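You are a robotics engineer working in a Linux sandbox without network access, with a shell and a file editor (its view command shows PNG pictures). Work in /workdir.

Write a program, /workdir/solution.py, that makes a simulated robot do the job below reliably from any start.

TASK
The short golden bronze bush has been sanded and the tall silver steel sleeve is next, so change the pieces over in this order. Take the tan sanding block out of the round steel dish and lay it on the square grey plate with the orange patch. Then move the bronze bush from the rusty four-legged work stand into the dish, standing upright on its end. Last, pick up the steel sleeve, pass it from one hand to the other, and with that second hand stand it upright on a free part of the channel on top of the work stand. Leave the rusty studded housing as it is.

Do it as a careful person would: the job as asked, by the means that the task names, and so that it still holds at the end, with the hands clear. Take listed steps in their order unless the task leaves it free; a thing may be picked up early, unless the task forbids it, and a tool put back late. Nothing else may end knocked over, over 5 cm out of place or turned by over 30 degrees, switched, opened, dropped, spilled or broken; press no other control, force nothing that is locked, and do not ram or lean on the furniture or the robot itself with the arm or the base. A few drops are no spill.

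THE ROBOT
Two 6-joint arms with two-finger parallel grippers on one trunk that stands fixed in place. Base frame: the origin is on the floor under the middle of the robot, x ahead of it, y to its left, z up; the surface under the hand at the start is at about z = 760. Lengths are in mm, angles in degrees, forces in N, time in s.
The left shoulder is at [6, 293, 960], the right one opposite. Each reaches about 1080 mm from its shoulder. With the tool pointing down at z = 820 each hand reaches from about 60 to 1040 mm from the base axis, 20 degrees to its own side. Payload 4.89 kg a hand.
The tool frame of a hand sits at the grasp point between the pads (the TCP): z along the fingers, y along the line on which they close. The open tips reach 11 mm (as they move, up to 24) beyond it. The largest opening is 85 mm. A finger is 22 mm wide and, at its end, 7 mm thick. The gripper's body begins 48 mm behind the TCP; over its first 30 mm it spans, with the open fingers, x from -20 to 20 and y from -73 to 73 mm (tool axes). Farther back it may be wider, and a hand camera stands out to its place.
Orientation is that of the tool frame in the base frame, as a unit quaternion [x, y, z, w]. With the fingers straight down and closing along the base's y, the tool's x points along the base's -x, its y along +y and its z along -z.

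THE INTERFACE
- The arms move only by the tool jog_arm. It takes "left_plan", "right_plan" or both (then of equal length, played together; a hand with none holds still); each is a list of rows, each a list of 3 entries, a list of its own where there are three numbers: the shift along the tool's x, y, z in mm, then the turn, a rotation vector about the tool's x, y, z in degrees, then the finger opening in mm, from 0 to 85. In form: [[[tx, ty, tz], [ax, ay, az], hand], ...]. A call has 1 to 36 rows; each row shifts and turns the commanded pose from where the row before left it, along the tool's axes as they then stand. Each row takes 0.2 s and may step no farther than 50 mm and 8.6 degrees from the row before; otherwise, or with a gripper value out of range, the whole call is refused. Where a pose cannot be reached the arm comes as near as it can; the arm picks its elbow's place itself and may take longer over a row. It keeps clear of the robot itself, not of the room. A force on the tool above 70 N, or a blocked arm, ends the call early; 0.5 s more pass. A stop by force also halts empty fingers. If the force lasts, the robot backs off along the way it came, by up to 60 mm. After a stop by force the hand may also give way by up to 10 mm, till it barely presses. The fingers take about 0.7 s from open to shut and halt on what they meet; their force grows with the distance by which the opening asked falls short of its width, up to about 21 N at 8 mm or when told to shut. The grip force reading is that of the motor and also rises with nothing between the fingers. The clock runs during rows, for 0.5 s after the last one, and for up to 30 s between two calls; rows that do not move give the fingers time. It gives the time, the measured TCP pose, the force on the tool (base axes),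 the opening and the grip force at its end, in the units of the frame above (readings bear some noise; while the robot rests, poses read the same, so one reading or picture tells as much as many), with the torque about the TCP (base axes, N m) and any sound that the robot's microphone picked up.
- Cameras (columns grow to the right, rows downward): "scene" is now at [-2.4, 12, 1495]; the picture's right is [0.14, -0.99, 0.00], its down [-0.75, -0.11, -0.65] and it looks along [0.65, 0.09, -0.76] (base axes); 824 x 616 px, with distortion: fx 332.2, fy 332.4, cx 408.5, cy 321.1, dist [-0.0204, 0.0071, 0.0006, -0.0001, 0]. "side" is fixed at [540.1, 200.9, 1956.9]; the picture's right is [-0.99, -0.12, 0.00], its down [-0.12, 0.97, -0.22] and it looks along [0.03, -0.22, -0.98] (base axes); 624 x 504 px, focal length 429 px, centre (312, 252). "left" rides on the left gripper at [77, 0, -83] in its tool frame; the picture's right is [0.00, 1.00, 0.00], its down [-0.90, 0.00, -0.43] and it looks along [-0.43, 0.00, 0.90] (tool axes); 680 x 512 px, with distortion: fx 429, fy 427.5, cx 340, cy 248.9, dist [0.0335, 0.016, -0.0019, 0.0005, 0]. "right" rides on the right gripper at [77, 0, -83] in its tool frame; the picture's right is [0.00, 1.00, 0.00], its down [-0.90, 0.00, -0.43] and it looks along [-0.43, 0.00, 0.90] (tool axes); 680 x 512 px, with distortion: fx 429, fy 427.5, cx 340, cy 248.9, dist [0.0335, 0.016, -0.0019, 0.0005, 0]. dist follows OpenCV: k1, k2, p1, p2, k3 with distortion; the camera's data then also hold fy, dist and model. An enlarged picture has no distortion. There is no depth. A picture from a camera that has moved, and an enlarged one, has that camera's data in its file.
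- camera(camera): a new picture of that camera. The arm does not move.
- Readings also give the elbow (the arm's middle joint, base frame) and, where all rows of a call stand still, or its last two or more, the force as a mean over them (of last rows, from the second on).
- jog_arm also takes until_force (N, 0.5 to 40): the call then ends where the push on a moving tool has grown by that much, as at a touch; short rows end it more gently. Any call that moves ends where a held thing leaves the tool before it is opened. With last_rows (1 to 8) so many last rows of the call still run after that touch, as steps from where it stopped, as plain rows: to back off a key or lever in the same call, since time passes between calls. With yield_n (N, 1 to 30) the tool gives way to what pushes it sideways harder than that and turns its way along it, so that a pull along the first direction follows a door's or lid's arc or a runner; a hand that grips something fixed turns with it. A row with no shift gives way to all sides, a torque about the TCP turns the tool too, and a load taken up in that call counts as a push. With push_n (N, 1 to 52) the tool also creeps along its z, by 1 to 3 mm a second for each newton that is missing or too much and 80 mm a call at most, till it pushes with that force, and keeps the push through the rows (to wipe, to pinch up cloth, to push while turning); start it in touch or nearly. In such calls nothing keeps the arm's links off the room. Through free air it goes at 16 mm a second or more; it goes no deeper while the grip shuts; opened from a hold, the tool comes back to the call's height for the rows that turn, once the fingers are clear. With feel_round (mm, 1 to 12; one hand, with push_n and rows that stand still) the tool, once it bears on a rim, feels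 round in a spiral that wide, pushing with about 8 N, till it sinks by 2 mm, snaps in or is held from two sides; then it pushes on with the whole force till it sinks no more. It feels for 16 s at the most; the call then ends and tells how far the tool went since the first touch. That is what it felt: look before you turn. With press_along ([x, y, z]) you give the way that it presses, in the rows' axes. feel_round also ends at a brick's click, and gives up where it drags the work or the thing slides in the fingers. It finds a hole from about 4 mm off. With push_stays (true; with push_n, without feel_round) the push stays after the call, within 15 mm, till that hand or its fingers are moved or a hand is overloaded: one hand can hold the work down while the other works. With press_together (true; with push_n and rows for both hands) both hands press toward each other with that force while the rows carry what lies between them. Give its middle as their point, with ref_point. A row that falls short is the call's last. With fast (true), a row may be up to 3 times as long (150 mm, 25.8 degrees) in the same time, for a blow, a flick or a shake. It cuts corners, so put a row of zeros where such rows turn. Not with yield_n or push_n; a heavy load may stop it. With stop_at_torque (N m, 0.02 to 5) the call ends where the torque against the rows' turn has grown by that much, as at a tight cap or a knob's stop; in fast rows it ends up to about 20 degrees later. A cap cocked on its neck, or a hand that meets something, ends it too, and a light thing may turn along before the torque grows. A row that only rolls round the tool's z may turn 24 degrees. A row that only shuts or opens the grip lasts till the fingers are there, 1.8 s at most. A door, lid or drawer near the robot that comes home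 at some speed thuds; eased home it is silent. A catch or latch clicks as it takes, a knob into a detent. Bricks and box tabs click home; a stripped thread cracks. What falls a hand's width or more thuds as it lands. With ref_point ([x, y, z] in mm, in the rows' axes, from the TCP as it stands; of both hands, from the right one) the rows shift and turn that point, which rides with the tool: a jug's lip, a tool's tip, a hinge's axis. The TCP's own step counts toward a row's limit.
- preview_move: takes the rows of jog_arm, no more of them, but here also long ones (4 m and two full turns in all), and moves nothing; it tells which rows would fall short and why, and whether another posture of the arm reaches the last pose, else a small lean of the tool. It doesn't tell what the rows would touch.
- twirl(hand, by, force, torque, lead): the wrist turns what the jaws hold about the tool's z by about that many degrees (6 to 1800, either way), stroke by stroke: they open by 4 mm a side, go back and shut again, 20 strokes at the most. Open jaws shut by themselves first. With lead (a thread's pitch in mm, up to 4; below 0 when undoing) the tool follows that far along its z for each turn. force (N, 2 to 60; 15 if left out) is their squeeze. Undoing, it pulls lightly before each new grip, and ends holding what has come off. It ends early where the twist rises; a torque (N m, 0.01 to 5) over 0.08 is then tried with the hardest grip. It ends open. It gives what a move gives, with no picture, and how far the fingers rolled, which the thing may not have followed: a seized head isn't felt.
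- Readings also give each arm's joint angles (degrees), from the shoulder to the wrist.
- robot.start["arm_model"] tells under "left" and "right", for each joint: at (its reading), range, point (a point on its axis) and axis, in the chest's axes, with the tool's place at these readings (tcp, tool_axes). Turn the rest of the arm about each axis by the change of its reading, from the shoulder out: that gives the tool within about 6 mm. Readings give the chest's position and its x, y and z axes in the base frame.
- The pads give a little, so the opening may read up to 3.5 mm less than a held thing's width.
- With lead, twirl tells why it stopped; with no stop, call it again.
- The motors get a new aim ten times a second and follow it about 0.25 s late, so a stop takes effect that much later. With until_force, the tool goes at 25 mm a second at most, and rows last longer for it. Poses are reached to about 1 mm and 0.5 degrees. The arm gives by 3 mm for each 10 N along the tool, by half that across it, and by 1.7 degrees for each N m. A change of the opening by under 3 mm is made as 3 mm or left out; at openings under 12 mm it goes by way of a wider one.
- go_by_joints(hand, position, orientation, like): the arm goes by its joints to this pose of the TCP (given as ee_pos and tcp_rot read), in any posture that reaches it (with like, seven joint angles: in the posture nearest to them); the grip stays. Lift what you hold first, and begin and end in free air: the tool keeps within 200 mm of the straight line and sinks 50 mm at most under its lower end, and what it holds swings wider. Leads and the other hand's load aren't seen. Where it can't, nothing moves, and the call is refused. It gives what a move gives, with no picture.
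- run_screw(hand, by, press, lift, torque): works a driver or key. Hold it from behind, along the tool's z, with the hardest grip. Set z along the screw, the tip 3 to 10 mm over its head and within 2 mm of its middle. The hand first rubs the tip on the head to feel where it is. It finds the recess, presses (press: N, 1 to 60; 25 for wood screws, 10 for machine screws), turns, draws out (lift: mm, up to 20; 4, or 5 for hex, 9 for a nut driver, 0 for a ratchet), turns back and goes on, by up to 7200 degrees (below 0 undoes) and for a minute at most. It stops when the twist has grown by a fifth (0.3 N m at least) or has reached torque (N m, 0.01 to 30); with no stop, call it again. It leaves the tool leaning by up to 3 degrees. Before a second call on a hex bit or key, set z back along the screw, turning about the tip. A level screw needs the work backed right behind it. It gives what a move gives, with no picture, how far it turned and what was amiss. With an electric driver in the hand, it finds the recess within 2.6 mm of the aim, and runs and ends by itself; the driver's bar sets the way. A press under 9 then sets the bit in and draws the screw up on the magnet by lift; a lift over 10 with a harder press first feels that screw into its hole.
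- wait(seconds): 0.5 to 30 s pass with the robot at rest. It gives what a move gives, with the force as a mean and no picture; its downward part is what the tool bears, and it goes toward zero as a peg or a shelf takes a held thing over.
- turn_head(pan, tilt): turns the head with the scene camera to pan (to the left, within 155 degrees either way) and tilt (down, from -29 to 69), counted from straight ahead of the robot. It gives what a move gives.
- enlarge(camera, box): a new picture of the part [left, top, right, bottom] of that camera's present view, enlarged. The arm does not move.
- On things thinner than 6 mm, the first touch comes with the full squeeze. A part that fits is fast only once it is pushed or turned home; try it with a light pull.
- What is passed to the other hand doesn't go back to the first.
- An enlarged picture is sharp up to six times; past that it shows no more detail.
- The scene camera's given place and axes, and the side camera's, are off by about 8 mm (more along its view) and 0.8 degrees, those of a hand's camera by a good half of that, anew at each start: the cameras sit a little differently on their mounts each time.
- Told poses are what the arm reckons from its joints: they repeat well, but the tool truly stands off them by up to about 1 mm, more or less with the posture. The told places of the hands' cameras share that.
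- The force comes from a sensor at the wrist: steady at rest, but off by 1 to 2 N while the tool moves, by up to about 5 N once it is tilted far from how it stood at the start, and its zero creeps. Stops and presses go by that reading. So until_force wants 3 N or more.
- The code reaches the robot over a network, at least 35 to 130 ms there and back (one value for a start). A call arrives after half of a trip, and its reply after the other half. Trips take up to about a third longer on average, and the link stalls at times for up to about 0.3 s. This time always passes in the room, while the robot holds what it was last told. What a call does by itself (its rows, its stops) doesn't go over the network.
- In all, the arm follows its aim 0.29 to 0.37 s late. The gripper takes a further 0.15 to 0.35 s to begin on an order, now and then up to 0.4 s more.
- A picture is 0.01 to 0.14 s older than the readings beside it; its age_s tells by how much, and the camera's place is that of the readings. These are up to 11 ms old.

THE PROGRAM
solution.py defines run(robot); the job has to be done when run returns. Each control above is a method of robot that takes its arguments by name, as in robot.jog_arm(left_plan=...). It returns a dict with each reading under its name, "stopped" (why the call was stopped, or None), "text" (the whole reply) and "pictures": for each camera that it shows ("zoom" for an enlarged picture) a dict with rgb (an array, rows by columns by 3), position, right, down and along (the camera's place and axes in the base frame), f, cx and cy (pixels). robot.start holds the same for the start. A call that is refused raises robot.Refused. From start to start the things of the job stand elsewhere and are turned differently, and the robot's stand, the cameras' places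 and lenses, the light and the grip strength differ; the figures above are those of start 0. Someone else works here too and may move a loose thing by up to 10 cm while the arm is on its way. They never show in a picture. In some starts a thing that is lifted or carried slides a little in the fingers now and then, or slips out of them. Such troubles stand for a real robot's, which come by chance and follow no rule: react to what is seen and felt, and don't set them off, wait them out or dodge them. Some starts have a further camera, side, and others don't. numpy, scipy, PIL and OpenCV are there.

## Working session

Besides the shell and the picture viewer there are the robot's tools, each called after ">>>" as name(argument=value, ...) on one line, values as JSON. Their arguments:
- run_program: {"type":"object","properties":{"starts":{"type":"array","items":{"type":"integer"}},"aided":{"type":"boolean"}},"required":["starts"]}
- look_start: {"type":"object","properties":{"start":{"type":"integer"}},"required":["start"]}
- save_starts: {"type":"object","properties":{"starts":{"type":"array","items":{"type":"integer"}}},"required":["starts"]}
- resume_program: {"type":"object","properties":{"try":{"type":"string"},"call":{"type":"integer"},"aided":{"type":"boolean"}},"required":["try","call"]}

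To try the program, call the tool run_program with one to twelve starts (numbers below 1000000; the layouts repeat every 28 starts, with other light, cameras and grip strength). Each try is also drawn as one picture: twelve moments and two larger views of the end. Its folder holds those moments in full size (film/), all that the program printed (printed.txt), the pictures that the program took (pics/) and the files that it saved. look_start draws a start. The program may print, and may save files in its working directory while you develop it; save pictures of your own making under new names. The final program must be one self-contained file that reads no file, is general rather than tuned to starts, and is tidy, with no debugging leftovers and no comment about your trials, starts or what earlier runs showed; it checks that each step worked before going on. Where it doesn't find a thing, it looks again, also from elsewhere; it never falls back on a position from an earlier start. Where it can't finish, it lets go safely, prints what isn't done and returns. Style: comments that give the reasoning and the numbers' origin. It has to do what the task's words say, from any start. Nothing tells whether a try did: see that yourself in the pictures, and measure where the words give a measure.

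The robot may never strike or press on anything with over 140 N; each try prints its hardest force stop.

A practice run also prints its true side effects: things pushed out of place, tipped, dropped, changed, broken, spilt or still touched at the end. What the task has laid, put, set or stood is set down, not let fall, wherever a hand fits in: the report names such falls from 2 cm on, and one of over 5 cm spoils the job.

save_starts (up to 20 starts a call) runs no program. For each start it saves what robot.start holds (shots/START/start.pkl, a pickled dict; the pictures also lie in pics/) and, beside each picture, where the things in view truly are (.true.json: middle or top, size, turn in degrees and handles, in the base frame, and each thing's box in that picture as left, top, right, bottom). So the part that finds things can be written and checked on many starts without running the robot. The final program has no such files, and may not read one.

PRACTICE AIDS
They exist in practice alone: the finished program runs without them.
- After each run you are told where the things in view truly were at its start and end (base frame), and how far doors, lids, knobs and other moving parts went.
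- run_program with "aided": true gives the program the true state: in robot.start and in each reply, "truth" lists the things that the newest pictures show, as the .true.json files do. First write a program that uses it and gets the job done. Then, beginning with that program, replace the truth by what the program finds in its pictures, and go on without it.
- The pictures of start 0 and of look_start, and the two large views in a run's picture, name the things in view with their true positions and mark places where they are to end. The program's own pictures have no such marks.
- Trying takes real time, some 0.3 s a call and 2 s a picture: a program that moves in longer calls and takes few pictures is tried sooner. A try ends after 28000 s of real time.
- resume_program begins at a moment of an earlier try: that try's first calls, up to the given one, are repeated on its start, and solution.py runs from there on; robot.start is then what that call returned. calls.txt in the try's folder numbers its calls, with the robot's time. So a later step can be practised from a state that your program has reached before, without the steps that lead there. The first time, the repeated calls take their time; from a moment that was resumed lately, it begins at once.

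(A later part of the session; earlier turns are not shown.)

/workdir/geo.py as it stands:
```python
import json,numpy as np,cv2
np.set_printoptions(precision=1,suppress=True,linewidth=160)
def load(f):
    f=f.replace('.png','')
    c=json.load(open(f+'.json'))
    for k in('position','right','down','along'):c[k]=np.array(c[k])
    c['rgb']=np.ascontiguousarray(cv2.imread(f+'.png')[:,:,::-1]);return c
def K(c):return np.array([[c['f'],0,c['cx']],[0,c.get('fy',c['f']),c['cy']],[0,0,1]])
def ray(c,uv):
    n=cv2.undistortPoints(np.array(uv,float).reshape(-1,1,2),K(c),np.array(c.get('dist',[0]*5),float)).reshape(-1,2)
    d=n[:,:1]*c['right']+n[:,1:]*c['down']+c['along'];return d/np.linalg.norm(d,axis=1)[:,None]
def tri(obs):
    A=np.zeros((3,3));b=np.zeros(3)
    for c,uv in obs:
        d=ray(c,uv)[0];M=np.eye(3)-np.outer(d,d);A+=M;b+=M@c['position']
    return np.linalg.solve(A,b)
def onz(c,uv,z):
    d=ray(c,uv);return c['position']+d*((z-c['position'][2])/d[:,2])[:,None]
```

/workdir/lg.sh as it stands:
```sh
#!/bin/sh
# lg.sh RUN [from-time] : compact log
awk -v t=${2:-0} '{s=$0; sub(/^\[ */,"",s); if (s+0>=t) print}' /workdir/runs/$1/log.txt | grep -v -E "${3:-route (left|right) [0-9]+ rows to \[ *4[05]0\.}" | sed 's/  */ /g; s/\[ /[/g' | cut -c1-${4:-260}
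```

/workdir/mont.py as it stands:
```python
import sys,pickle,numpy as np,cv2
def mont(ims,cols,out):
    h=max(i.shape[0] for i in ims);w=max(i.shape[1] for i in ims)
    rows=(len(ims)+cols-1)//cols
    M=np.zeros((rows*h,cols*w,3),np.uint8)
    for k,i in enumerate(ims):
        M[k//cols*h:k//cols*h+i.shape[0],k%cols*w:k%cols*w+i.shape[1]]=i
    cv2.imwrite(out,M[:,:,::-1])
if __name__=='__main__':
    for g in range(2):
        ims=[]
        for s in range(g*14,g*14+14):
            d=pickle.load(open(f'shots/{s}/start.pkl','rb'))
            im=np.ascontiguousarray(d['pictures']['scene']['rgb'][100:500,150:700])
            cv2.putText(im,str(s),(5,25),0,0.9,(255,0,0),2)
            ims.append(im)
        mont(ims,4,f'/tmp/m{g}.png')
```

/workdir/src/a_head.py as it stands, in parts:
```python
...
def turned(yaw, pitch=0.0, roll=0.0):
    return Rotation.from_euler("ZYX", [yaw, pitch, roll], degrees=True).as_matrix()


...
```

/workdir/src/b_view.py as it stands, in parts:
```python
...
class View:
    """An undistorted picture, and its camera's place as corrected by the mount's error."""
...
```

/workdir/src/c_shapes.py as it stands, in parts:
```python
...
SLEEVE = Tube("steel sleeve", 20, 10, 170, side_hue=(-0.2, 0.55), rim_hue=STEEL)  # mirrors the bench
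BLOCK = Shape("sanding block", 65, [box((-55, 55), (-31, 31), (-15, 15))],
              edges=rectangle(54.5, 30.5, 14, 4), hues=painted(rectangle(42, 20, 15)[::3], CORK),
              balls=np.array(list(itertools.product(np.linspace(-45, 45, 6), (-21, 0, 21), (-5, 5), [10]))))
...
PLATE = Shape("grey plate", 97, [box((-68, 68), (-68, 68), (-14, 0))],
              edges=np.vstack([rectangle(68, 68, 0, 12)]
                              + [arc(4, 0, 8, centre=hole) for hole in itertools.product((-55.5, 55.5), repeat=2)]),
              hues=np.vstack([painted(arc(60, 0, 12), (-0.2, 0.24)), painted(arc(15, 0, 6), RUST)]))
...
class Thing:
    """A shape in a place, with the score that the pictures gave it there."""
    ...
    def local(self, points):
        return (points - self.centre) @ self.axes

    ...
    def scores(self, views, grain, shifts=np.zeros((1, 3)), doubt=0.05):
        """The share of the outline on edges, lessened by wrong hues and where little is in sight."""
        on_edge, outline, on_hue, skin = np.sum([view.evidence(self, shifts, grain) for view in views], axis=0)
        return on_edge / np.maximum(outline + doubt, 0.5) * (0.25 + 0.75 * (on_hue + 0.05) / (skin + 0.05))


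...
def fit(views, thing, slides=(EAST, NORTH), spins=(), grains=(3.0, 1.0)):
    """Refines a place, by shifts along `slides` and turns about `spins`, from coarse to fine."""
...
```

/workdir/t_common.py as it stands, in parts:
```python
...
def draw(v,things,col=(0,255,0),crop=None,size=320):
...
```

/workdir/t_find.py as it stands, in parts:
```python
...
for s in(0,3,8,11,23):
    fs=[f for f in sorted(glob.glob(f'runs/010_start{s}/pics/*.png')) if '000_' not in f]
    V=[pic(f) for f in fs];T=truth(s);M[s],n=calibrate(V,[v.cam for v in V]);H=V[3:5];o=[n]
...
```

View /workdir/runs/013_start7/film.png

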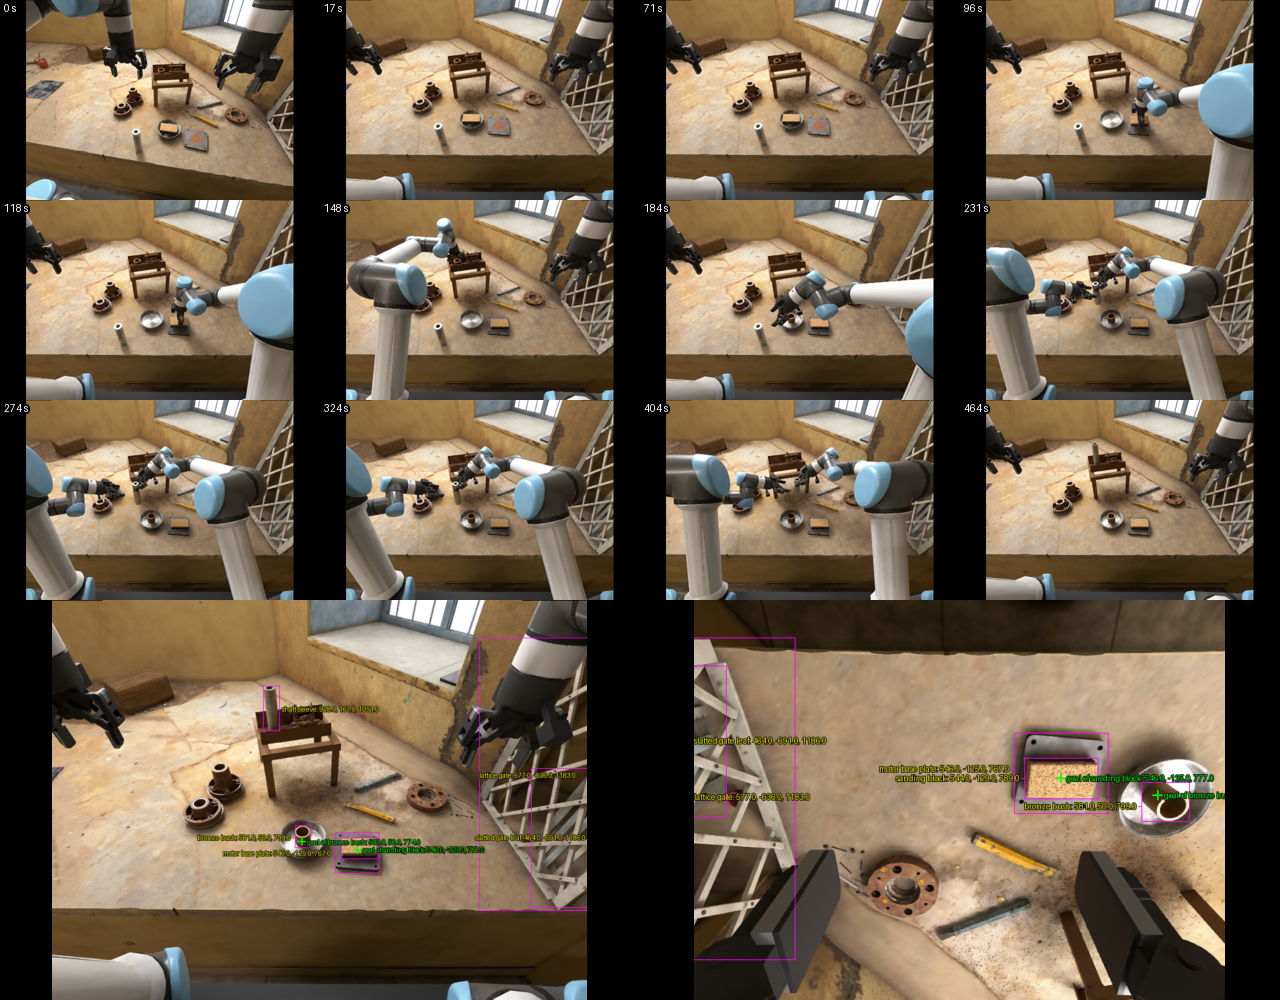

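```bash
cd /workdir && ./lg.sh 013_start7 186 "XXX" 220 | head -48; echo ......; ./lg.sh 013_start7 336 "XXX" 220 | head -40
```

```text
[188.1] jog right 7 [427.8 169.8 945.2 100.1 45. ] w84.8 F[-0.3 -0.2 1.4] 
[188.1] tracked 1v OK sleeve[421.3 210.1 845. ] lean0 yaw0 s0.66 d[0.5 -1.7 0. ] vis1.0 
[190.0] jog right 5 [425.7 186. 927.2 100.1 45. ] w84.8 F[-0.5 -0.4 1.3] 
[190.0] tracked 1v OK sleeve[421.5 209.9 845. ] lean0 yaw0 s0.59 d[0.3 -0.2 0. ] vis1.0 
[192.1] jog right 6 [422.1 204.8 908.5 100.1 45. ] w84.8 F[-0.1 -0.2 0.8] 
[192.1] tracked 1v OK sleeve[421.5 213.3 845. ] lean0 yaw0 s0.56 d[-0. 3.4 0. ] vis1.0 
[195.1] jog right 2 [422.3 204.7 908.4 100. 45.1] w39.6 F[0. 0.2 1.1] 
[195.1] route right 14 rows to [711.5 142.5 953.7 105. 45. ] gap [9. 14. 27. 49. 46. 46. 46. 42. 33. 30. 33. 41. 46. 45.] via [[423, 205, 913], [430, 203, 932], [470, 195, 950], [523, 183, 950], [577, 171, 950], [631, 16
[199.0] jog right 14 [711. 141.6 953.6 104.6 44.9] w39.6 F[-0.7 0.3 -10.3] 
[199.0] check_load sleeve[710.8 144.2 887.9] lean0 yaw5 s0.00 in tool [44.5 0. 48.4] s0.66 
[199.0] grips left 95 57 [-70. 50.] o85 | 58 [-70. 55.] o85 | 58 [-60. 60.] o85 (2.3s)
[199.0] GRASP left steel sleeve 58 [707.2 150.2 906.6 -60. 60. ] 85.0 40
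[199.0] route left 13 rows to [659.6 232.7 961.6 -60. 60. ] gap [100. 100. 100. 100. 100. 100. 100. 100. 100. 100. 100. 89. 71.] 
[205.0] jog left 13 [658.4 232.5 961.2 -60.1 59.8] w85.0 F[2.4 1. 3.4] 
[205.0] tracked 1v OK sleeve[712.6 140.1 887.9] lean0 yaw5 s0.70 d[1.8 -4.1 0. ] vis1.0 
[207.3] jog left 7 [674.9 205.8 945.7 -60. 59.9] w85.0 F[2.4 0.6 3.4] 
[207.3] tracked 1v OK sleeve[712.5 140.5 887.9] lean0 yaw5 s0.64 d[-0.1 0.4 0. ] vis1.0 
[209.4] jog left 6 [686.3 184.9 933.5 -60.2 60.3] w85.0 F[2.6 0.8 3.5] 
[209.4] tracked 1v OK sleeve[712.5 140.3 887.9] lean0 yaw5 s0.63 d[0. -0.2 0. ] vis1.0 
[211.4] jog left 6 [697.5 165.6 919.2 -59.7 60. ] w85.0 F[2.3 0.8 3.8] 
[211.4] tracked 1v OK sleeve[715.9 135.9 887.9] lean0 yaw5 s0.54 d[3.4 -4.4 0. ] vis1.0 
[214.1] jog left 9 [661.7 229.7 961.8 -60. 60. ] w85.0 F[2.3 1.2 3.4] 
[214.1] route left 13 rows to [450. 420. 1230. 0. 0.] gap [86. 100. 100. 100. 100. 100. 100. 100. 100. 100. 100. 100. 100.] 
[217.5] jog left 13 [449.9 418.9 1230.9 0.1 0.2] w85.0 F[0.7 -0.7 -0.2] 
[217.5] tracked 2v OK dish[578.6 50.2 774. ] lean0 yaw0 s0.59 d[0.1 0.2 0. ] vis2.0 
[217.5] tracked 2v OK plate[544.8 -124.2 774. ] lean0 yaw85 s0.55 d[-0.2 0. 0. ] vis2.0 
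[217.5] tracked 2v OK block[542.1 -126.6 789. ] lean0 yaw90 s0.64 d[-2.3 1.7 0. ] vis2.0 
[217.5] tracked 2v OK bush[579.3 50. 799. ] lean0 yaw-80 s0.70 d[-0.3 -0.5 0. ] vis2.0 
[217.5] meeting (np.float64(75.73005847223209), array([710.7, 145.5, 955.7, 105. , 44.9])) 
[217.5] route right 1 rows to [710.7 145.5 955.7 105. 44.9] gap [47.] via [[711, 146, 956]] 
[219.3] jog right 1 [711.1 145.8 955.9 105.1 44.9] w39.6 F[-0.6 0.1 -11. ] 
[219.3] check_load sleeve[710.4 148.3 890.2] lean0 yaw5 s0.00 in tool [44.5 0. 48.4] s0.67 
[219.3] grips left 96 55 [-70. 50.] o85 | 56 [-70. 55.] o85 | 56 [-60. 55.] o85 (1.8s)
[219.3] GRASP left steel sleeve 56 [706.9 154.3 908.9 -60. 60. ] 85.0 40
[219.3] route left 13 rows to [659.3 236.8 963.9 -60. 60. ] gap [100. 100. 100. 100. 100. 100. 100. 100. 100. 100. 100. 92. 71.] 
[224.8] jog left 13 [658.8 235.5 964.5 -60.2 60.1] w85.0 F[2.6 1. 3.3] 
[224.8] tracked 1v OK sleeve[712.1 144.6 890.2] lean0 yaw5 s0.69 d[1.7 -3.6 0. ] vis1.0 
[227.1] jog left 7 [673.9 211.1 949.3 -59.8 60.1] w85.0 F[2.6 0.7 3.3] 
[227.1] tracked 1v OK sleeve[711.7 144. 890.2] lean0 yaw5 s0.66 d[-0.4 -0.7 0. ] vis1.0 
[229.1] jog left 6 [686.7 189.2 935. -59.8 60.1] w85.0 F[2.9 0.6 3.7] 
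[229.1] tracked 1v OK sleeve[711.3 144.4 890.2] lean0 yaw5 s0.64 d[-0.4 0.4 0. ] vis1.0 
[231.2] jog left 6 [696.3 169.7 921.8 -60.2 59.8] w85.0 F[2.1 0.8 3.4] 
[231.2] tracked 1v OK sleeve[714.9 139.9 890.2] lean0 yaw5 s0.53 d[3.6 -4.5 0. ] vis1.0 
[233.8] jog left 9 [660. 232.1 963. -60. 59.9] w85.0 F[2.6 0.5 3. ] 
[233.8] route left 13 rows to [450. 420. 1230. 0. 0.] gap [88. 100. 100. 100. 100. 100. 100. 100. 100. 100. 100. 100. 100.] 
[237.2] jog left 13 [450.1 421.2 1230.2 -0. 0.3] w85.0 F[-0.1 -0.6 0.2] 
[237.2] tracked 2v OK dish[578.7 50.1 774. ] lean0 yaw0 s0.58 d[0.2 0.1 0. ] vis2.0 
[237.2] tracked 2v OK plate[544.8 -124.2 774. ] lean0 yaw85 s0.54 d[-0.2 -0. 0. ] vis2.0 
......
[337.1] jog left 13 [449.7 419.7 1230.4 0.1 0.5] w85.0 F[0.4 -0.8 -0.2] 
[337.1] tracked 2v OK dish[578.6 50.1 774. ] lean0 yaw0 s0.59 d[0.2 0.1 0. ] vis2.0 
[337.1] tracked 2v OK plate[544.8 -124.2 774. ] lean0 yaw85 s0.55 d[-0.2 -0. 0. ] vis2.0 
[337.1] tracked 2v OK block[542. -126.6 789. ] lean0 yaw90 s0.64 d[-2.4 1.7 0. ] vis2.0 
[337.1] tracked 2v OK bush[579.3 49.7 799. ] lean0 yaw-80 s0.69 d[-0.3 -0.7 0. ] vis2.0 
[337.1] meeting (np.float64(75.73005847223209), array([710.7, 145.5, 955.7, 105. , 44.9])) 
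[337.1] route right 1 rows to [710.7 145.5 955.7 105. 44.9] gap [47.] via [[711, 146, 956]] 
[338.8] jog right 1 [711. 145.6 955.9 104.5 44.8] w39.6 F[-0.5 -0.4 -10.9] 
[338.8] check_load sleeve[710.3 148. 890.2] lean0 yaw5 s0.00 in tool [44.5 0. 48.4] s0.67 
[338.8] grips left 96 55 [-70. 50.] o85 | 55 [-70. 55.] o85 | 57 [-60. 55.] o85 (2.1s)
[338.8] GRASP left steel sleeve 57 [706.8 154. 908.9 -60. 60. ] 85.0 40
[338.8] route left 13 rows to [659.2 236.5 963.9 -60. 60. ] gap [100. 100. 100. 100. 100. 100. 100. 100. 100. 100. 100. 92. 71.] 
[344.6] jog left 13 [658.1 236.8 962.9 -60.1 59.7] w85.0 F[2.6 0.3 2.7] 
[344.6] tracked 1v OK sleeve[711.6 144.5 890.2] lean0 yaw5 s0.68 d[1.3 -3.5 0. ] vis1.0 
[346.9] jog left 7 [674. 210.5 949.2 -60.1 60. ] w85.0 F[2.6 0.5 3.9] 
[346.9] tracked 1v OK sleeve[711.4 144.5 890.2] lean0 yaw5 s0.66 d[-0.2 -0. 0. ] vis1.0 
[349.0] jog left 6 [685.9 189.5 935.3 -59.8 60.2] w85.0 F[3.1 0.3 3.5] 
[349.0] tracked 1v OK sleeve[710.6 144.7 890.2] lean0 yaw5 s0.64 d[-0.9 0.2 0. ] vis1.0 
[351.1] jog left 6 [695.1 170.4 922. -59.8 60.2] w85.0 F[2.8 0.6 3.4] 
[351.1] tracked 1v OK sleeve[714.8 139.6 890.2] lean0 yaw5 s0.56 d[4.3 -5. 0. ] vis1.0 
[353.8] jog left 9 [659.6 233.3 964. -60.3 59.9] w85.0 F[2.7 0.2 2.9] 
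[353.8] route left 13 rows to [450. 420. 1230. 0. 0.] gap [89. 100. 100. 100. 100. 100. 100. 100. 100. 100. 100. 100. 100.] 
[355.4] jog left 13 [588.4 297.3 1060. -39.4 39.2] w85.0 F[2.4 -0.2 2.6] stopped in row 5 (right hand): the held thing left the tool; 
[355.4] route left 9 rows to [450. 420. 1230. 0. 0.] gap [100. 100. 100. 100. 100. 100. 100. 100. 100.] 
[358.0] jog left 9 [449.5 420.6 1230. -0.1 0.5] w85.0 F[0.1 -0.6 -0.1] 
[358.0] tracked 2v OK dish[578.6 50.2 774. ] lean0 yaw0 s0.60 d[0.1 0.2 0. ] vis2.0 
[358.0] tracked 2v OK plate[544.7 -124.2 774. ] lean0 yaw85 s0.55 d[-0.3 0. 0. ] vis2.0 
[358.0] tracked 2v OK block[541.9 -126.6 789. ] lean0 yaw90 s0.65 d[-2.5 1.7 0. ] vis2.0 
[358.0] tracked 2v OK bush[579.3 49.9 799. ] lean0 yaw-80 s0.70 d[-0.3 -0.5 0. ] vis2.0 
[358.0] meeting (np.float64(75.73005847223209), array([710.7, 145.5, 955.7, 105. , 44.9])) 
[358.0] route right 1 rows to [710.7 145.5 955.7 105. 44.9] gap [49.] via [[711, 146, 956]] 
[359.8] jog RAISED Slipped('the steel sleeve slipped out of the right hand')
[367.8] jog right 10 [718. 117.3 1044.2 105.1 44.8] w0.0 F[-1. -0.1 0.9] 
[367.8] route right 19 rows to [400. -300. 1230. 0. 0.] gap [97. 76. 92. 100. 100. 100. 100. 100. 94. 92.] 
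[372.5] jog right 19 [399.6 -299.3 1230.4 -0.2 0.1] w0.0 F[-0.2 -0.1 0.5] 
[374.6] jog right 2 [399.7 -299.3 1230.2 -0.1 -0.1] w85.0 F[0.1 0.1 -0.1] 
[374.6] tracked 2v OK dish[578.7 50.2 774. ] lean0 yaw0 s0.59 d[0.2 0.2 0. ] vis2.0 
[374.6] tracked 2v OK plate[544.8 -124.1 774. ] lean0 yaw85 s0.53 d[-0.2 0.1 0. ] vis2.0 
[374.6] tracked 2v OK block[542.1 -126.6 789. ] lean0 yaw90 s0.71 d[-2.4 1.7 0. ] vis2.0 
[374.6] tracked 2v OK bush[579.4 49.9 799. ] lean0 yaw-80 s0.70 d[-0.2 -0.6 0. ] vis2.0 
```

```bash
cd /workdir && ./lg.sh 013_start2 288 "XXX" 200 | head -16; echo ....; ./lg.sh 013_start0 255 "XXX" 200 | head -48
```

```text
[288.0] jog right 2 [721. 89.6 906.7 99.9 44.6] w39.6 F[2.3 1.9 2.3] 
[288.0] route right 8 rows to [758. 10.4 953.7 90. 44.4] gap [7. 11. 18. 34. 47. 45. 44. 43.] via [[721, 90, 911], [721, 89, 916], [722, 87, 923], [725, 81, 939], [730, 70, 952], [740, 50, 950], [749,
[290.6] jog right 8 [758. 10.6 952.9 90.3 44.5] w39.6 F[0.2 1.9 -10.1] 
[290.6] check_load sleeve[757.8 16.7 889.4] lean0 yaw-7 s0.00 in tool [40.1 0. 49.7] s0.47 
[290.6] grips left 49 62 [-70. 65.] o85 | 62 [-70. 60.] o85 | 65 [-70. 55.] o85 (1.5s)
[290.6] GRASP left steel sleeve 62 [755.3 23.5 905.3 -70. 65. ] 85.0 40
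[290.6] route left 11 rows to [721.2 117.2 951.8 -70. 65. ] gap [90. 89. 86. 81. 93. 94. 81. 76. 58. 36. 23.] 
[297.1] jog left 18 [721.5 116.8 951.8 -69.8 65. ] w85.0 F[-0.3 1.6 0.2] 
[297.1] tracked 1v OK sleeve[757.4 15.2 889.4] lean0 yaw-7 s0.52 d[-0.4 -1.6 0. ] vis1.0 
[299.4] jog left 7 [730. 90.3 938.3 -69.9 64.7] w85.0 F[-0.6 1.6 0.4] 
[299.4] tracked 1v OK sleeve[757.8 13.4 889.4] lean0 yaw-7 s0.47 d[0.4 -1.7 0. ] vis1.0 
[301.5] jog left 6 [738.6 64.4 928.1 -70.3 64.9] w85.0 F[-0.3 2. 0.2] 
[301.5] tracked 1v OK sleeve[756.8 15.9 889.4] lean0 yaw-7 s0.53 d[-0.9 2.5 0. ] vis1.0 
[303.4] jog left 5 [746.4 45. 915.9 -69.8 65.2] w85.0 F[-0.5 1.7 0.7] 
[303.4] tracked 1v OK sleeve[761.3 7.6 889.4] lean0 yaw-7 s0.50 d[4.4 -8.3 0. ] vis1.0 
[306.1] jog left 9 [720.8 116. 951.5 -70.1 65. ] w85.0 F[-0.9 1.4 -0.3] 
....
[257.5] jog right 18 [401.3 -301.3 1228.3 0.5 0.1] w84.7 F[0.8 -0.1 -0.2] 
[257.5] check_load sleeve[686.1 146.5 887.9] lean0 yaw35 s0.00 in tool [12.7 0.1 14.3] s0.57 
[257.5] route left 16 rows to [926.4 113.2 1108.3 -40. 60. ] gap [70. 51. 47. 33. 45. 30. 30. 34.] via [[694, 150, 929], [715, 147, 977], [728, 145, 1028], [748, 141, 1076], [787, 135, 1108], [830, 12
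[260.3] jog RAISED Slipped('the steel sleeve slipped out of the left hand')
[268.1] jog left 9 [721.2 171.7 1149.4 -54.9 59.9] w0.0 F[-1.3 -0.1 1. ] 
[268.1] route left 13 rows to [450. 420. 1230. 0. 0.] gap [100. 100. 100. 100. 100. 100. 100. 100. 100. 100. 100. 100. 100.] 
[271.5] jog left 13 [450.9 420.7 1230.2 -0.3 0.3] w0.0 F[-0.4 -0.5 0.7] 
[273.4] jog left 2 [451. 420.8 1230. -0.3 0. ] w85.0 F[-0.7 -0.9 0.6] 
[273.4] tracked 2v OK dish[579.8 -0.4 774. ] lean0 yaw0 s0.61 d[0.7 0.5 0. ] vis2.0 
[273.4] tracked 2v OK plate[506.5 -275.6 774. ] lean0 yaw77 s0.52 d[0.1 0.5 0. ] vis1.0 
[273.4] tracked 2v OK block[506.1 -271.5 789. ] lean0 yaw90 s0.61 d[0. -6. 0.] vis1.0 
[273.4] tracked 2v OK bush[579.7 0. 799. ] lean0 yaw0 s0.71 d[-0.3 -0.7 0. ] vis2.0 
[273.4] tracked 2v OK sleeve[731.3 143.8 841. ] lean0 yaw40 s0.62 d[-13.2 5.1 0. ] vis2.0 
[273.4] grips left 831 8 [-20. 70.] o85 | 8 [-10. 70.] o85 | 9 [-10. 65.] o85 (1.4s)
[273.4] GRASP left steel sleeve 9 [724.5 146.2 851.4 -20. 65. ] 85.0 40
[273.4] route left 13 rows to [630.8 180.3 897.9 -20. 65. ] gap [100. 100. 100. 100. 100. 100. 100. 100. 100. 100. 100. 91. 84.] 
[280.5] jog left 13 [630.9 181.1 897.5 -19.8 64.6] w85.0 F[-1.4 -0.6 0.8] 
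[280.5] tracked 1v OK sleeve[723.2 144.1 841. ] lean0 yaw40 s0.63 d[-8.1 0.3 0. ] vis1.0 
[282.4] jog left 5 [648.8 171.3 885.4 -20. 65.3] w85.0 F[-1.5 -0.7 0.4] 
[282.4] tracked 1v OK sleeve[724.1 143.9 841. ] lean0 yaw40 s0.59 d[0.8 -0.2 0. ] vis1.0 
[284.5] jog left 6 [672.7 162.8 873.5 -19.9 65.1] w85.0 F[-1.1 -0.4 0.1] 
[284.5] tracked 1v OK sleeve[725. 143.6 841. ] lean0 yaw40 s0.63 d[0.9 -0.3 0. ] vis1.0 
[286.6] jog left 6 [695.5 154.4 862.9 -19.9 65.1] w85.0 F[-1.3 0. 0.5] 
[286.6] tracked 1v OK sleeve[731.6 139.7 841. ] lean0 yaw40 s0.55 d[6.6 -3.9 0. ] vis1.0 
[289.3] jog left 9 [625.6 180.2 897.6 -19.9 64.8] w85.0 F[-1.3 -0.5 -0.2] 
[289.3] route left 13 rows to [450. 420. 1230. 0. 0.] gap [89. 100. 100. 100. 100. 100. 100. 100. 100. 100. 100. 100. 100.] 
[293.6] jog left 13 [451.6 421.4 1229.3 -0.3 0.1] w85.0 F[-0.5 0.1 0.5] 
[293.6] tracked 2v OK dish[579.8 -0.2 774. ] lean0 yaw0 s0.61 d[0.7 0.7 0. ] vis2.0 
[293.6] tracked 2v OK plate[506.5 -275.5 774. ] lean0 yaw77 s0.52 d[0.1 0.6 0. ] vis1.0 
[293.6] tracked 2v OK block[506.1 -271.3 789. ] lean0 yaw90 s0.61 d[-0. -5.8 0. ] vis1.0 
[293.6] tracked 2v OK bush[579.8 0.2 799. ] lean0 yaw0 s0.71 d[-0.3 -0.5 0. ] vis2.0 
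[293.6] tracked 2v OK sleeve[731.1 143.8 841. ] lean0 yaw40 s0.63 d[6.1 0.2 0. ] vis2.0 
[293.6] grips left 858 8 [-20. 70.] o85 | 9 [-10. 70.] o85 | 9 [-30. 70.] o85 (1.5s)
[293.6] GRASP left steel sleeve 9 [718.2 146.1 851.4 -20. 65. ] 85.0 40
[293.6] route left 13 rows to [624.5 180.2 897.9 -20. 65. ] gap [100. 100. 100. 100. 100. 100. 100. 100. 100. 100. 100. 91. 80.] 
[300.8] jog left 13 [624.3 181.3 896.9 -19.8 64.8] w85.0 F[-1.3 -0.8 0.6] 
[300.8] tracked 1v OK sleeve[722.5 144.3 841. ] lean0 yaw40 s0.62 d[-2.5 0.6 0. ] vis1.0 
[303.9] jog left 6 [646.5 171.3 885.6 -20.1 65.3] w85.0 F[-1.7 -0.9 0.4] 
[303.9] tracked 1v OK sleeve[724.3 143.9 841. ] lean0 yaw40 s0.61 d[1.8 -0.4 0. ] vis1.0 
[306.1] jog left 7 [673.5 163. 873.1 -20.1 64.7] w85.0 F[-0.9 0. 0.3] 
[306.1] tracked 1v OK sleeve[724.5 143.4 841. ] lean0 yaw40 s0.64 d[0.2 -0.5 0. ] vis1.0 
[308.2] jog left 6 [695.5 153.4 862.9 -20.1 65.3] w85.0 F[-0.6 -1.1 0.6] 
[308.2] tracked 1v OK sleeve[731.6 139.8 841. ] lean0 yaw40 s0.57 d[7.1 -3.7 0. ] vis1.0 
[310.9] jog left 9 [624.6 179.5 898.1 -19.5 64.8] w85.0 F[-1.6 -0.6 0.2] 
[310.9] route left 13 rows to [450. 420. 1230. 0. 0.] gap [90. 100. 100. 100. 100. 100. 100. 100. 100. 100. 100. 100. 100.] 
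[314.3] jog left 13 [450.5 420.9 1230. -0.3 0. ] w85.0 F[-1.1 -0.3 0.5] 
[314.3] tracked 2v OK dish[579.6 -0.3 774. ] lean0 yaw0 s0.61 d[0.6 0.5 0. ] vis2.0 
[314.3] tracked 2v OK plate[506.4 -275.7 774. ] lean0 yaw77 s0.52 d[-0.1 0.4 0. ] vis1.0 
```

```bash
cd /workdir && cat t_common.py; cat mm.py; ls runs/013_start0/pics | head -100 | tr '\n' ' '; grep -n "survey_stand" runs/013_start0/log.txt | cut -c1-400; head -5 runs/013_start0/calls.txt
```

```text
import glob,json,time,sys,re
import numpy as np,cv2
np.set_printoptions(precision=1,suppress=True,linewidth=170)
G={}
for f in sorted(glob.glob('/workdir/src/*.py')): exec(compile(open(f).read(),f,'exec'),G)
globals().update({k:v for k,v in G.items() if not k.startswith('__')})
from geo import load
from mont import mont
import plan0
def own_balls(p,w=85):
    # the hand's own balls from the told camera pose
    A=np.array([p['right'],p['down'],p['along']]).T
    C=np.array([[0,1,0],[-.9027,0,-.4303],[-.4303,0,.9027]]).T
    R=A@C.T;t=p['position']-R@[77,0,-83]
    B=plan0.gripper_balls(w)[:-2];return np.c_[t+B[:,:3]@R.T,B[:,3]]
def pic(f,mounts={},w=85):
    p=load(f);cam=f.split('_')[-1].replace('.png','').replace('zoom','scene')
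    v=View(p,mounts.get(cam,np.zeros(6)),own_balls(p,w) if cam in('left','right') else ());v.cam=cam;v.name=f;return v
def truth(s):
    th={}
    for f in glob.glob(f'/workdir/shots/{s%28}/pics/*.true.json'):
        for t in json.load(open(f))['things']: th[t['name'].split()[-1]]=dict(t,c=np.array(t.get('centre',t.get('top'))))
    return th
def draw(v,things,col=(0,255,0),crop=None,size=320):
    im=np.clip(np.exp(v.log)-12,0,255).astype(np.uint8);im[v.free==0]//=2;sc=1
    if crop is not None:
        (u,w),d=v.project(np.array(crop[0],float));h=crop[1]*v.matrix[0,0]/max(d,1);sc=size/2/h
        im=cv2.warpAffine(im,np.array([[sc,0,size/2-sc*u],[0,sc,size/2-sc*w]]),(size,size),flags=cv2.INTER_CUBIC);o=np.array([size/2-sc*u,size/2-sc*w])
    else:o=0
    for t in things:
        q=t.shape.outline(t.local(v.position));p,s=t.placed(q[:,:3]),q[:,3:]@t.axes.T
        for a,b in zip(v.project(p-.3*s)[0]*sc+o,v.project(p+.3*s)[0]*sc+o):
            if np.abs([a,b]).max()<1e4: cv2.line(im,tuple((a*8).astype(int)),tuple((b*8).astype(int)),col,1,cv2.LINE_AA,3)
    return im
def tiles(x0,y0,x1,y1,z,r): return [(x,y,z) for x in np.arange(x0+r,x1+r,2*r) for y in np.arange(y0+r,y1+r,2*r)]
import sys,cv2,numpy as np
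from mont import mont
out=sys.argv[1];cols=int(sys.argv[2]);sc=float(sys.argv[3])
ims=[]
for f in sys.argv[4:]:
    im=cv2.imread(f)[:,:,::-1]
    im=np.ascontiguousarray(cv2.resize(im,None,fx=sc,fy=sc,interpolation=cv2.INTER_AREA if sc<1 else cv2.INTER_CUBIC))
    cv2.putText(im,'/'.join(f.split('/')[-3::2])[:-4],(3,14),0,0.45,(0,255,0),1)
    ims.append(im)
mont(ims,cols,out)
000_left.json 000_left.png 000_right.json 000_right.png 000_scene.json 000_scene.png 000_side.json 000_side.png 004_scene.json 004_scene.png 005_zoom.json 005_zoom.png 006_zoom.json 006_zoom.png 008_left.json 008_left.png 010_left.json 010_left.png 013_left.json 013_left.png 015_left.json 015_left.png 019_right.json 019_right.png 021_right.json 021_right.png 024_right.json 024_right.png 026_right.json 026_right.png 031_left.json 031_left.png 033_left.json 033_left.png 034_zoom.json 034_zoom.png 037_left.json 037_left.png 039_left.json 039_left.png 040_zoom.json 040_zoom.png 043_zoom.json 043_zoom.png 044_zoom.json 044_zoom.png 047_right.json 047_right.png 049_right.json 049_right.png 051_right.json 051_right.png 054_right.json 054_right.png 056_right.json 056_right.png 060_right.json 060_right.png 061_zoom.json 061_zoom.png 064_right.json 064_right.png 065_zoom.json 065_zoom.png 073_zoom.json 073_zoom.png 074_zoom.json 074_zoom.png 078_left.json 078_left.png 080_left.json 080_left.png 082_left.json 082_left.png 085_left.json 085_left.png 087_left.json 087_left.png 091_left.json 091_left.png 092_zoom.json 092_zoom.png 095_left.json 095_left.png 096_zoom.json 096_zoom.png 105_zoom.json 105_zoom.png 106_zoom.json 106_zoom.png 108_right.json 108_right.png 110_right.json 110_right.png 113_right.json 113_right.png 115_right.json 115_right.png 117_right.json 117_right.png 41:[  80.7] survey_stand stand[949.9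  40.9 965. ] lean0 yaw15 s0.56 housing[ 975.6    6.5 1037. ] lean24 yaw15 s0.50 mounts {'left': array([ 3.1,  0.3,  4.7, -0.5, -0.1, -0.4]), 'right': array([ 1.8, -0.8, -4.4,  0.3,  0.1,  0.5]), 'scene': array([ 3. , 12.1,  5.3,  0.4, -0.4, -0.8])} (2.8s)
1 1.2 s turn_head
2 3.4 s jog_arm
3 4.9 s jog_arm
4 5.0 s camera
5 5.1 s enlarge
```

```bash
cd /workdir && cat > rv.py <<'E'
from t_common import *
import pickle,os
from numpy import array
def rviews(run):
    d=f'/workdir/runs/{run}';recs=[];f=open(d+'/views.pkl','rb')
    try:
        while 1: recs.append(pickle.load(f))
    except EOFError: pass
    files=[x for x in sorted(glob.glob(d+'/pics/*.png')) if not os.path.basename(x).startswith('000')]
    if os.path.exists(d+'/mounts.pkl'): m=pickle.load(open(d+'/mounts.pkl','rb'))
    else:
        s=[l for l in open(d+'/log.txt') if 'mounts' in l][0];m=eval(s[s.index('{'):s.index('}')+1])
    out=[]
    for r,x in zip(recs,files):
        assert x.endswith(r['key']+'.png'),(x,r['key'])
        r['file']=x;r['get']=lambda r=r,x=x:View(load(x),m[r['cam']],r['hiding']);out.append(r)
    return out,m
def at(R,t,cam=None): return [r['get']() for r in R if abs(r['time']-t)<0.6 and cam in(None,r['cam'])]
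E
cat > t1.py <<'E'
from rv import *
R,m=rviews('013_start0')
ims=[]
for t in (300.8,303.9,306.1,308.2):
    v=at(R,t)[0]
    a=Thing(SLEEVE,[724.4,143.6,845],np.eye(3))
    ims.append(draw(v,[a]))
    print(t,a.local(v.position),a.scores([v],2.0),fit([v],a).centre,fit([v],a).score)
mont(ims,2,'o.png')
E
python t1.py
```

```text
300.8 [-195.9   74.7   18. ] [0.5] [732.6 139.3 845. ] 0.5888935192843666
303.9 [-173.4   65.8    5.9] [0.5] [724.6 143.5 845. ] 0.5380441936022531
306.1 [-146.9   57.3   -5.4] [0.6] [725.7 142.7 845. ] 0.6205566172107451
308.2 [-124.    47.5  -16.6] [0.6] [726.6 142.5 845. ] 0.6170986398567365
```

View /workdir/o.png

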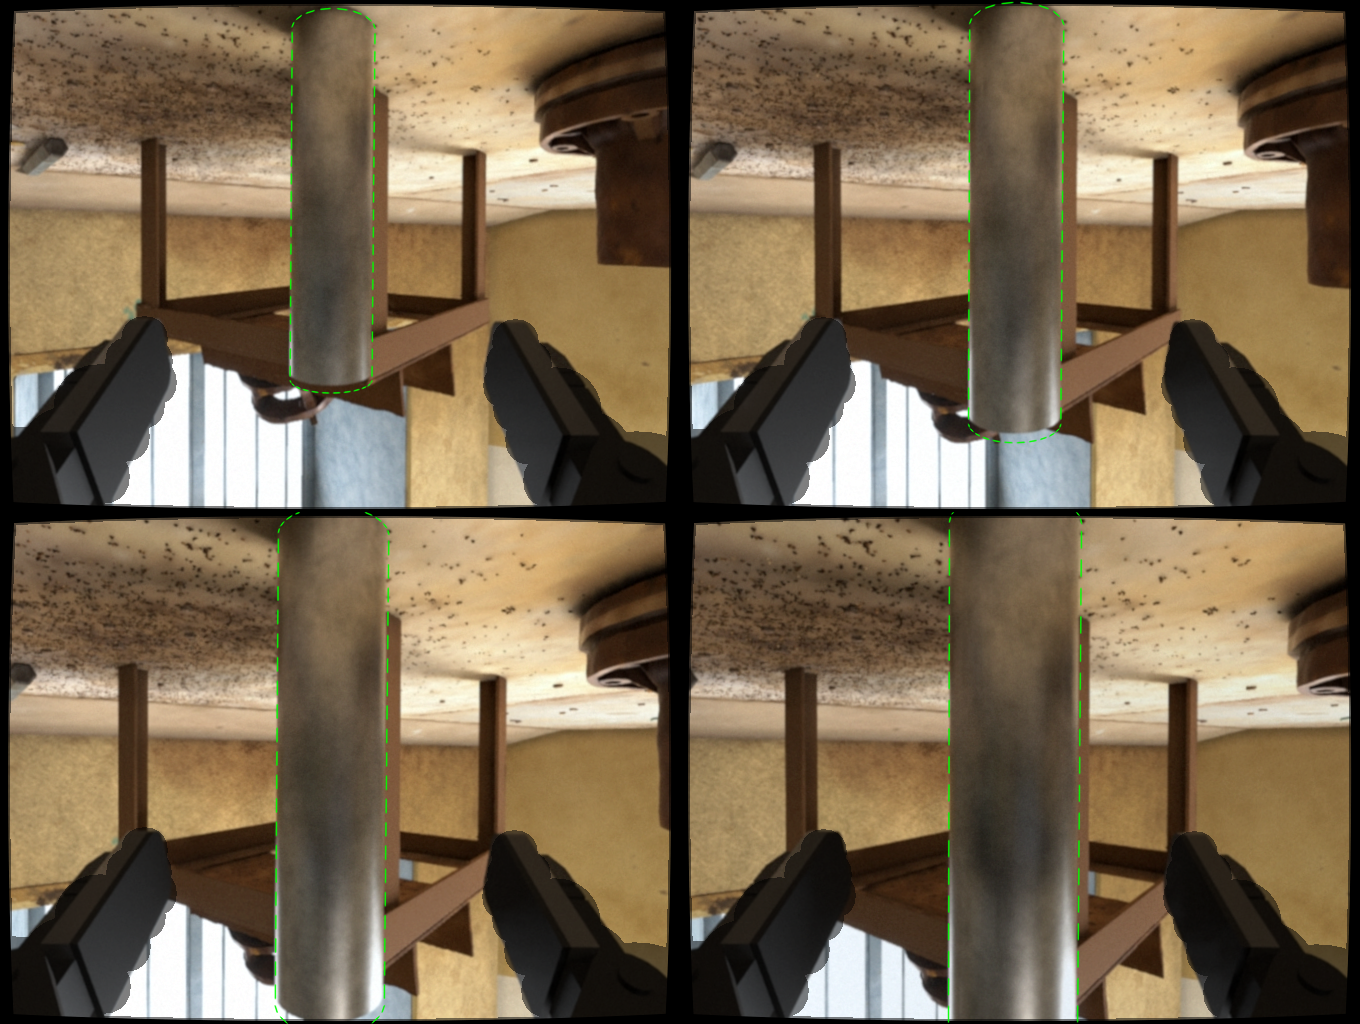

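```bash
cd /workdir && ./lg.sh 013_start1 71 "XXX" 170 | head -16;  ./lg.sh 013_start7 88 "XXX" 170 | head -12
cat > t1.py <<'E'
from rv import *
ims=[]
R,m=rviews('013_start1')
print([(round(r['time'],1),r['key']) for r in R if 71<r['time']<90])
for r in [r for r in R if 72<r['time']<86.5 and r['key']=='right'][2:]:
    v=r['get']();a=Thing(BLOCK,[580,100,793],turned(90));b=Thing(BLOCK,[580,100,789],turned(90))
    ims.append(draw(v,[a]));print(a.scores([v],2.0),b.scores([v],2.0))
R,m=rviews('013_start7')
for v in at(R,96.5):
    a=Thing(PLATE,[546,-125,774],turned(85));ims.append(cv2.resize(draw(v,[a]),(680,512)));print(a.scores([v],2.0))
mont([cv2.resize(i,None,fx=.7,fy=.7,interpolation=cv2.INTER_AREA) for i in ims],3,'o.png')
E
python t1.py
```

```text
[71.6] jog left 12 [450.7 419.9 1230.9 0. 0. ] w85.0 F[0.2 -0.3 0. ] 
[71.6] tracked 2v OK dish[579.4 99.3 774. ] lean0 yaw0 s0.41 d[-0.1 0.5 0. ] vis2.0 
[71.6] tracked 2v OK plate[556. -263.7 774. ] lean0 yaw10 s0.66 d[-0.3 0.2 0. ] vis1.3 
[71.6] tracked 2v OK block[582.7 99.9 789. ] lean0 yaw90 s0.73 d[1.9 -0.3 0. ] vis2.0 
[71.6] tracked 2v OK bush[935. 207.8 990. ] lean0 yaw0 s0.36 d[1.2 -0.6 0. ] vis1.7 
[71.6] tracked 2v OK sleeve[470.7 292.1 845. ] lean0 yaw0 s0.67 d[0.2 -0.1 0. ] vis1.0 
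[71.6] grips left 70 56 [270. 0.] o85 | 58 [90. 0.] o85 | 59 [270. -5.] o85 
[71.6] grips right 66 56 [90. 0.] o85 | 58 [270. 0.] o85 | 58 [90. -5.] o85 
[71.6] GRASP right sanding block 56 [580.9 100.3 799. 90. 0. ] 85 62
[71.6] route right 17 rows to [580.9 100.3 909. 90. 0. ] gap [100. 100. 100. 100. 100. 100. 100. 87. 95.] 
[81.5] jog right 17 [583.9 97.6 907.8 89.7 -0.2] w85.0 F[-0.2 0.1 0.5] 
[81.5] tracked 1v OK block[581.9 98.2 789. ] lean0 yaw89 s0.37 d[1. -2.1 0. ] vis1.0 
[83.6] jog right 6 [581.9 97.7 879.2 89.5 -0.2] w85.0 F[0.5 0.2 0.3] 
[83.6] tracked 1v OK block[582.5 98.1 789. ] lean0 yaw90 s0.37 d[0.6 -0.1 0. ] vis1.0 
[85.7] jog right 6 [582.6 98.4 851.5 89.8 0.1] w85.0 F[0.1 -0.1 0.5] 
[85.7] tracked 1v NO block[582. 102.9 789. ] lean0 yaw89 s0.35 d[-0.5 4.8 0. ] vis1.0 
[88.0] jog right 6 [580.2 51.8 825.1 90.2 -0.4] w85.0 F[-0.2 -0.1 1.1] 
[88.0] tracked 1v OK block[579.9 50.7 789. ] lean0 yaw90 s0.75 d[0. -1.2 0. ] vis1.0 
[90.0] jog right 6 [579.4 51. 798.9 89.7 0.1] w85.0 F[0.3 -0.3 0.5] 
[90.0] tracked 1v OK block[580.2 50.8 789. ] lean0 yaw90 s0.73 d[0.3 0. 0. ] vis1.0 
[92.4] jog right 2 [579.5 51.3 799.4 89.7 0.1] w62.0 F[-0.2 -0.9 3.2] 
[92.4] route right 15 rows to [545. -123.7 827.5 90. 0.1] gap [2. 3. 6. 8. 9. 13. 21. 27. 38. 38. 38. 38. 32. 40. 28.] via [[580, 51, 804], [580, 51, 813], [580, 51, 824]
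[96.5] jog right 15 [544.2 -124.1 826.3 90. 0.2] w62.0 F[-0.2 -0.4 0. ] 
[96.5] check_load block[544.2 -124.4 817.9] lean1 yaw90 s0.00 in tool [0.3 0. 8.4] s0.56 
[96.5] tracked 2v NO plate[544.2 -129.9 774. ] lean0 yaw85 s0.33 d[-0.8 -5.7 0. ] vis2.0 
[98.9] jog right 7 [544.1 -124. 886.5 90.2 0.2] w62.0 F[0.4 -0.3 -0.6] 
[98.9] route right 14 rows to [758.3 16.2 843.5 40. -0.4] gap [60. 45. 34. 30. 29. 28. 30. 34. 30. 33. 40. 46. 51. 45.] via [[556, -116, 870], [586, -97, 854], [617, -76,
[102.8] jog right 14 [759.1 14.9 843.9 39.8 -0. ] w62.0 F[-0.4 -0.6 -0.1] 
[(71.6, 'zoom'), (71.6, 'zoom'), (81.5, 'right'), (83.6, 'right'), (85.7, 'right')]
[0.2] [0.2]
[0.3]
[0.4]
```

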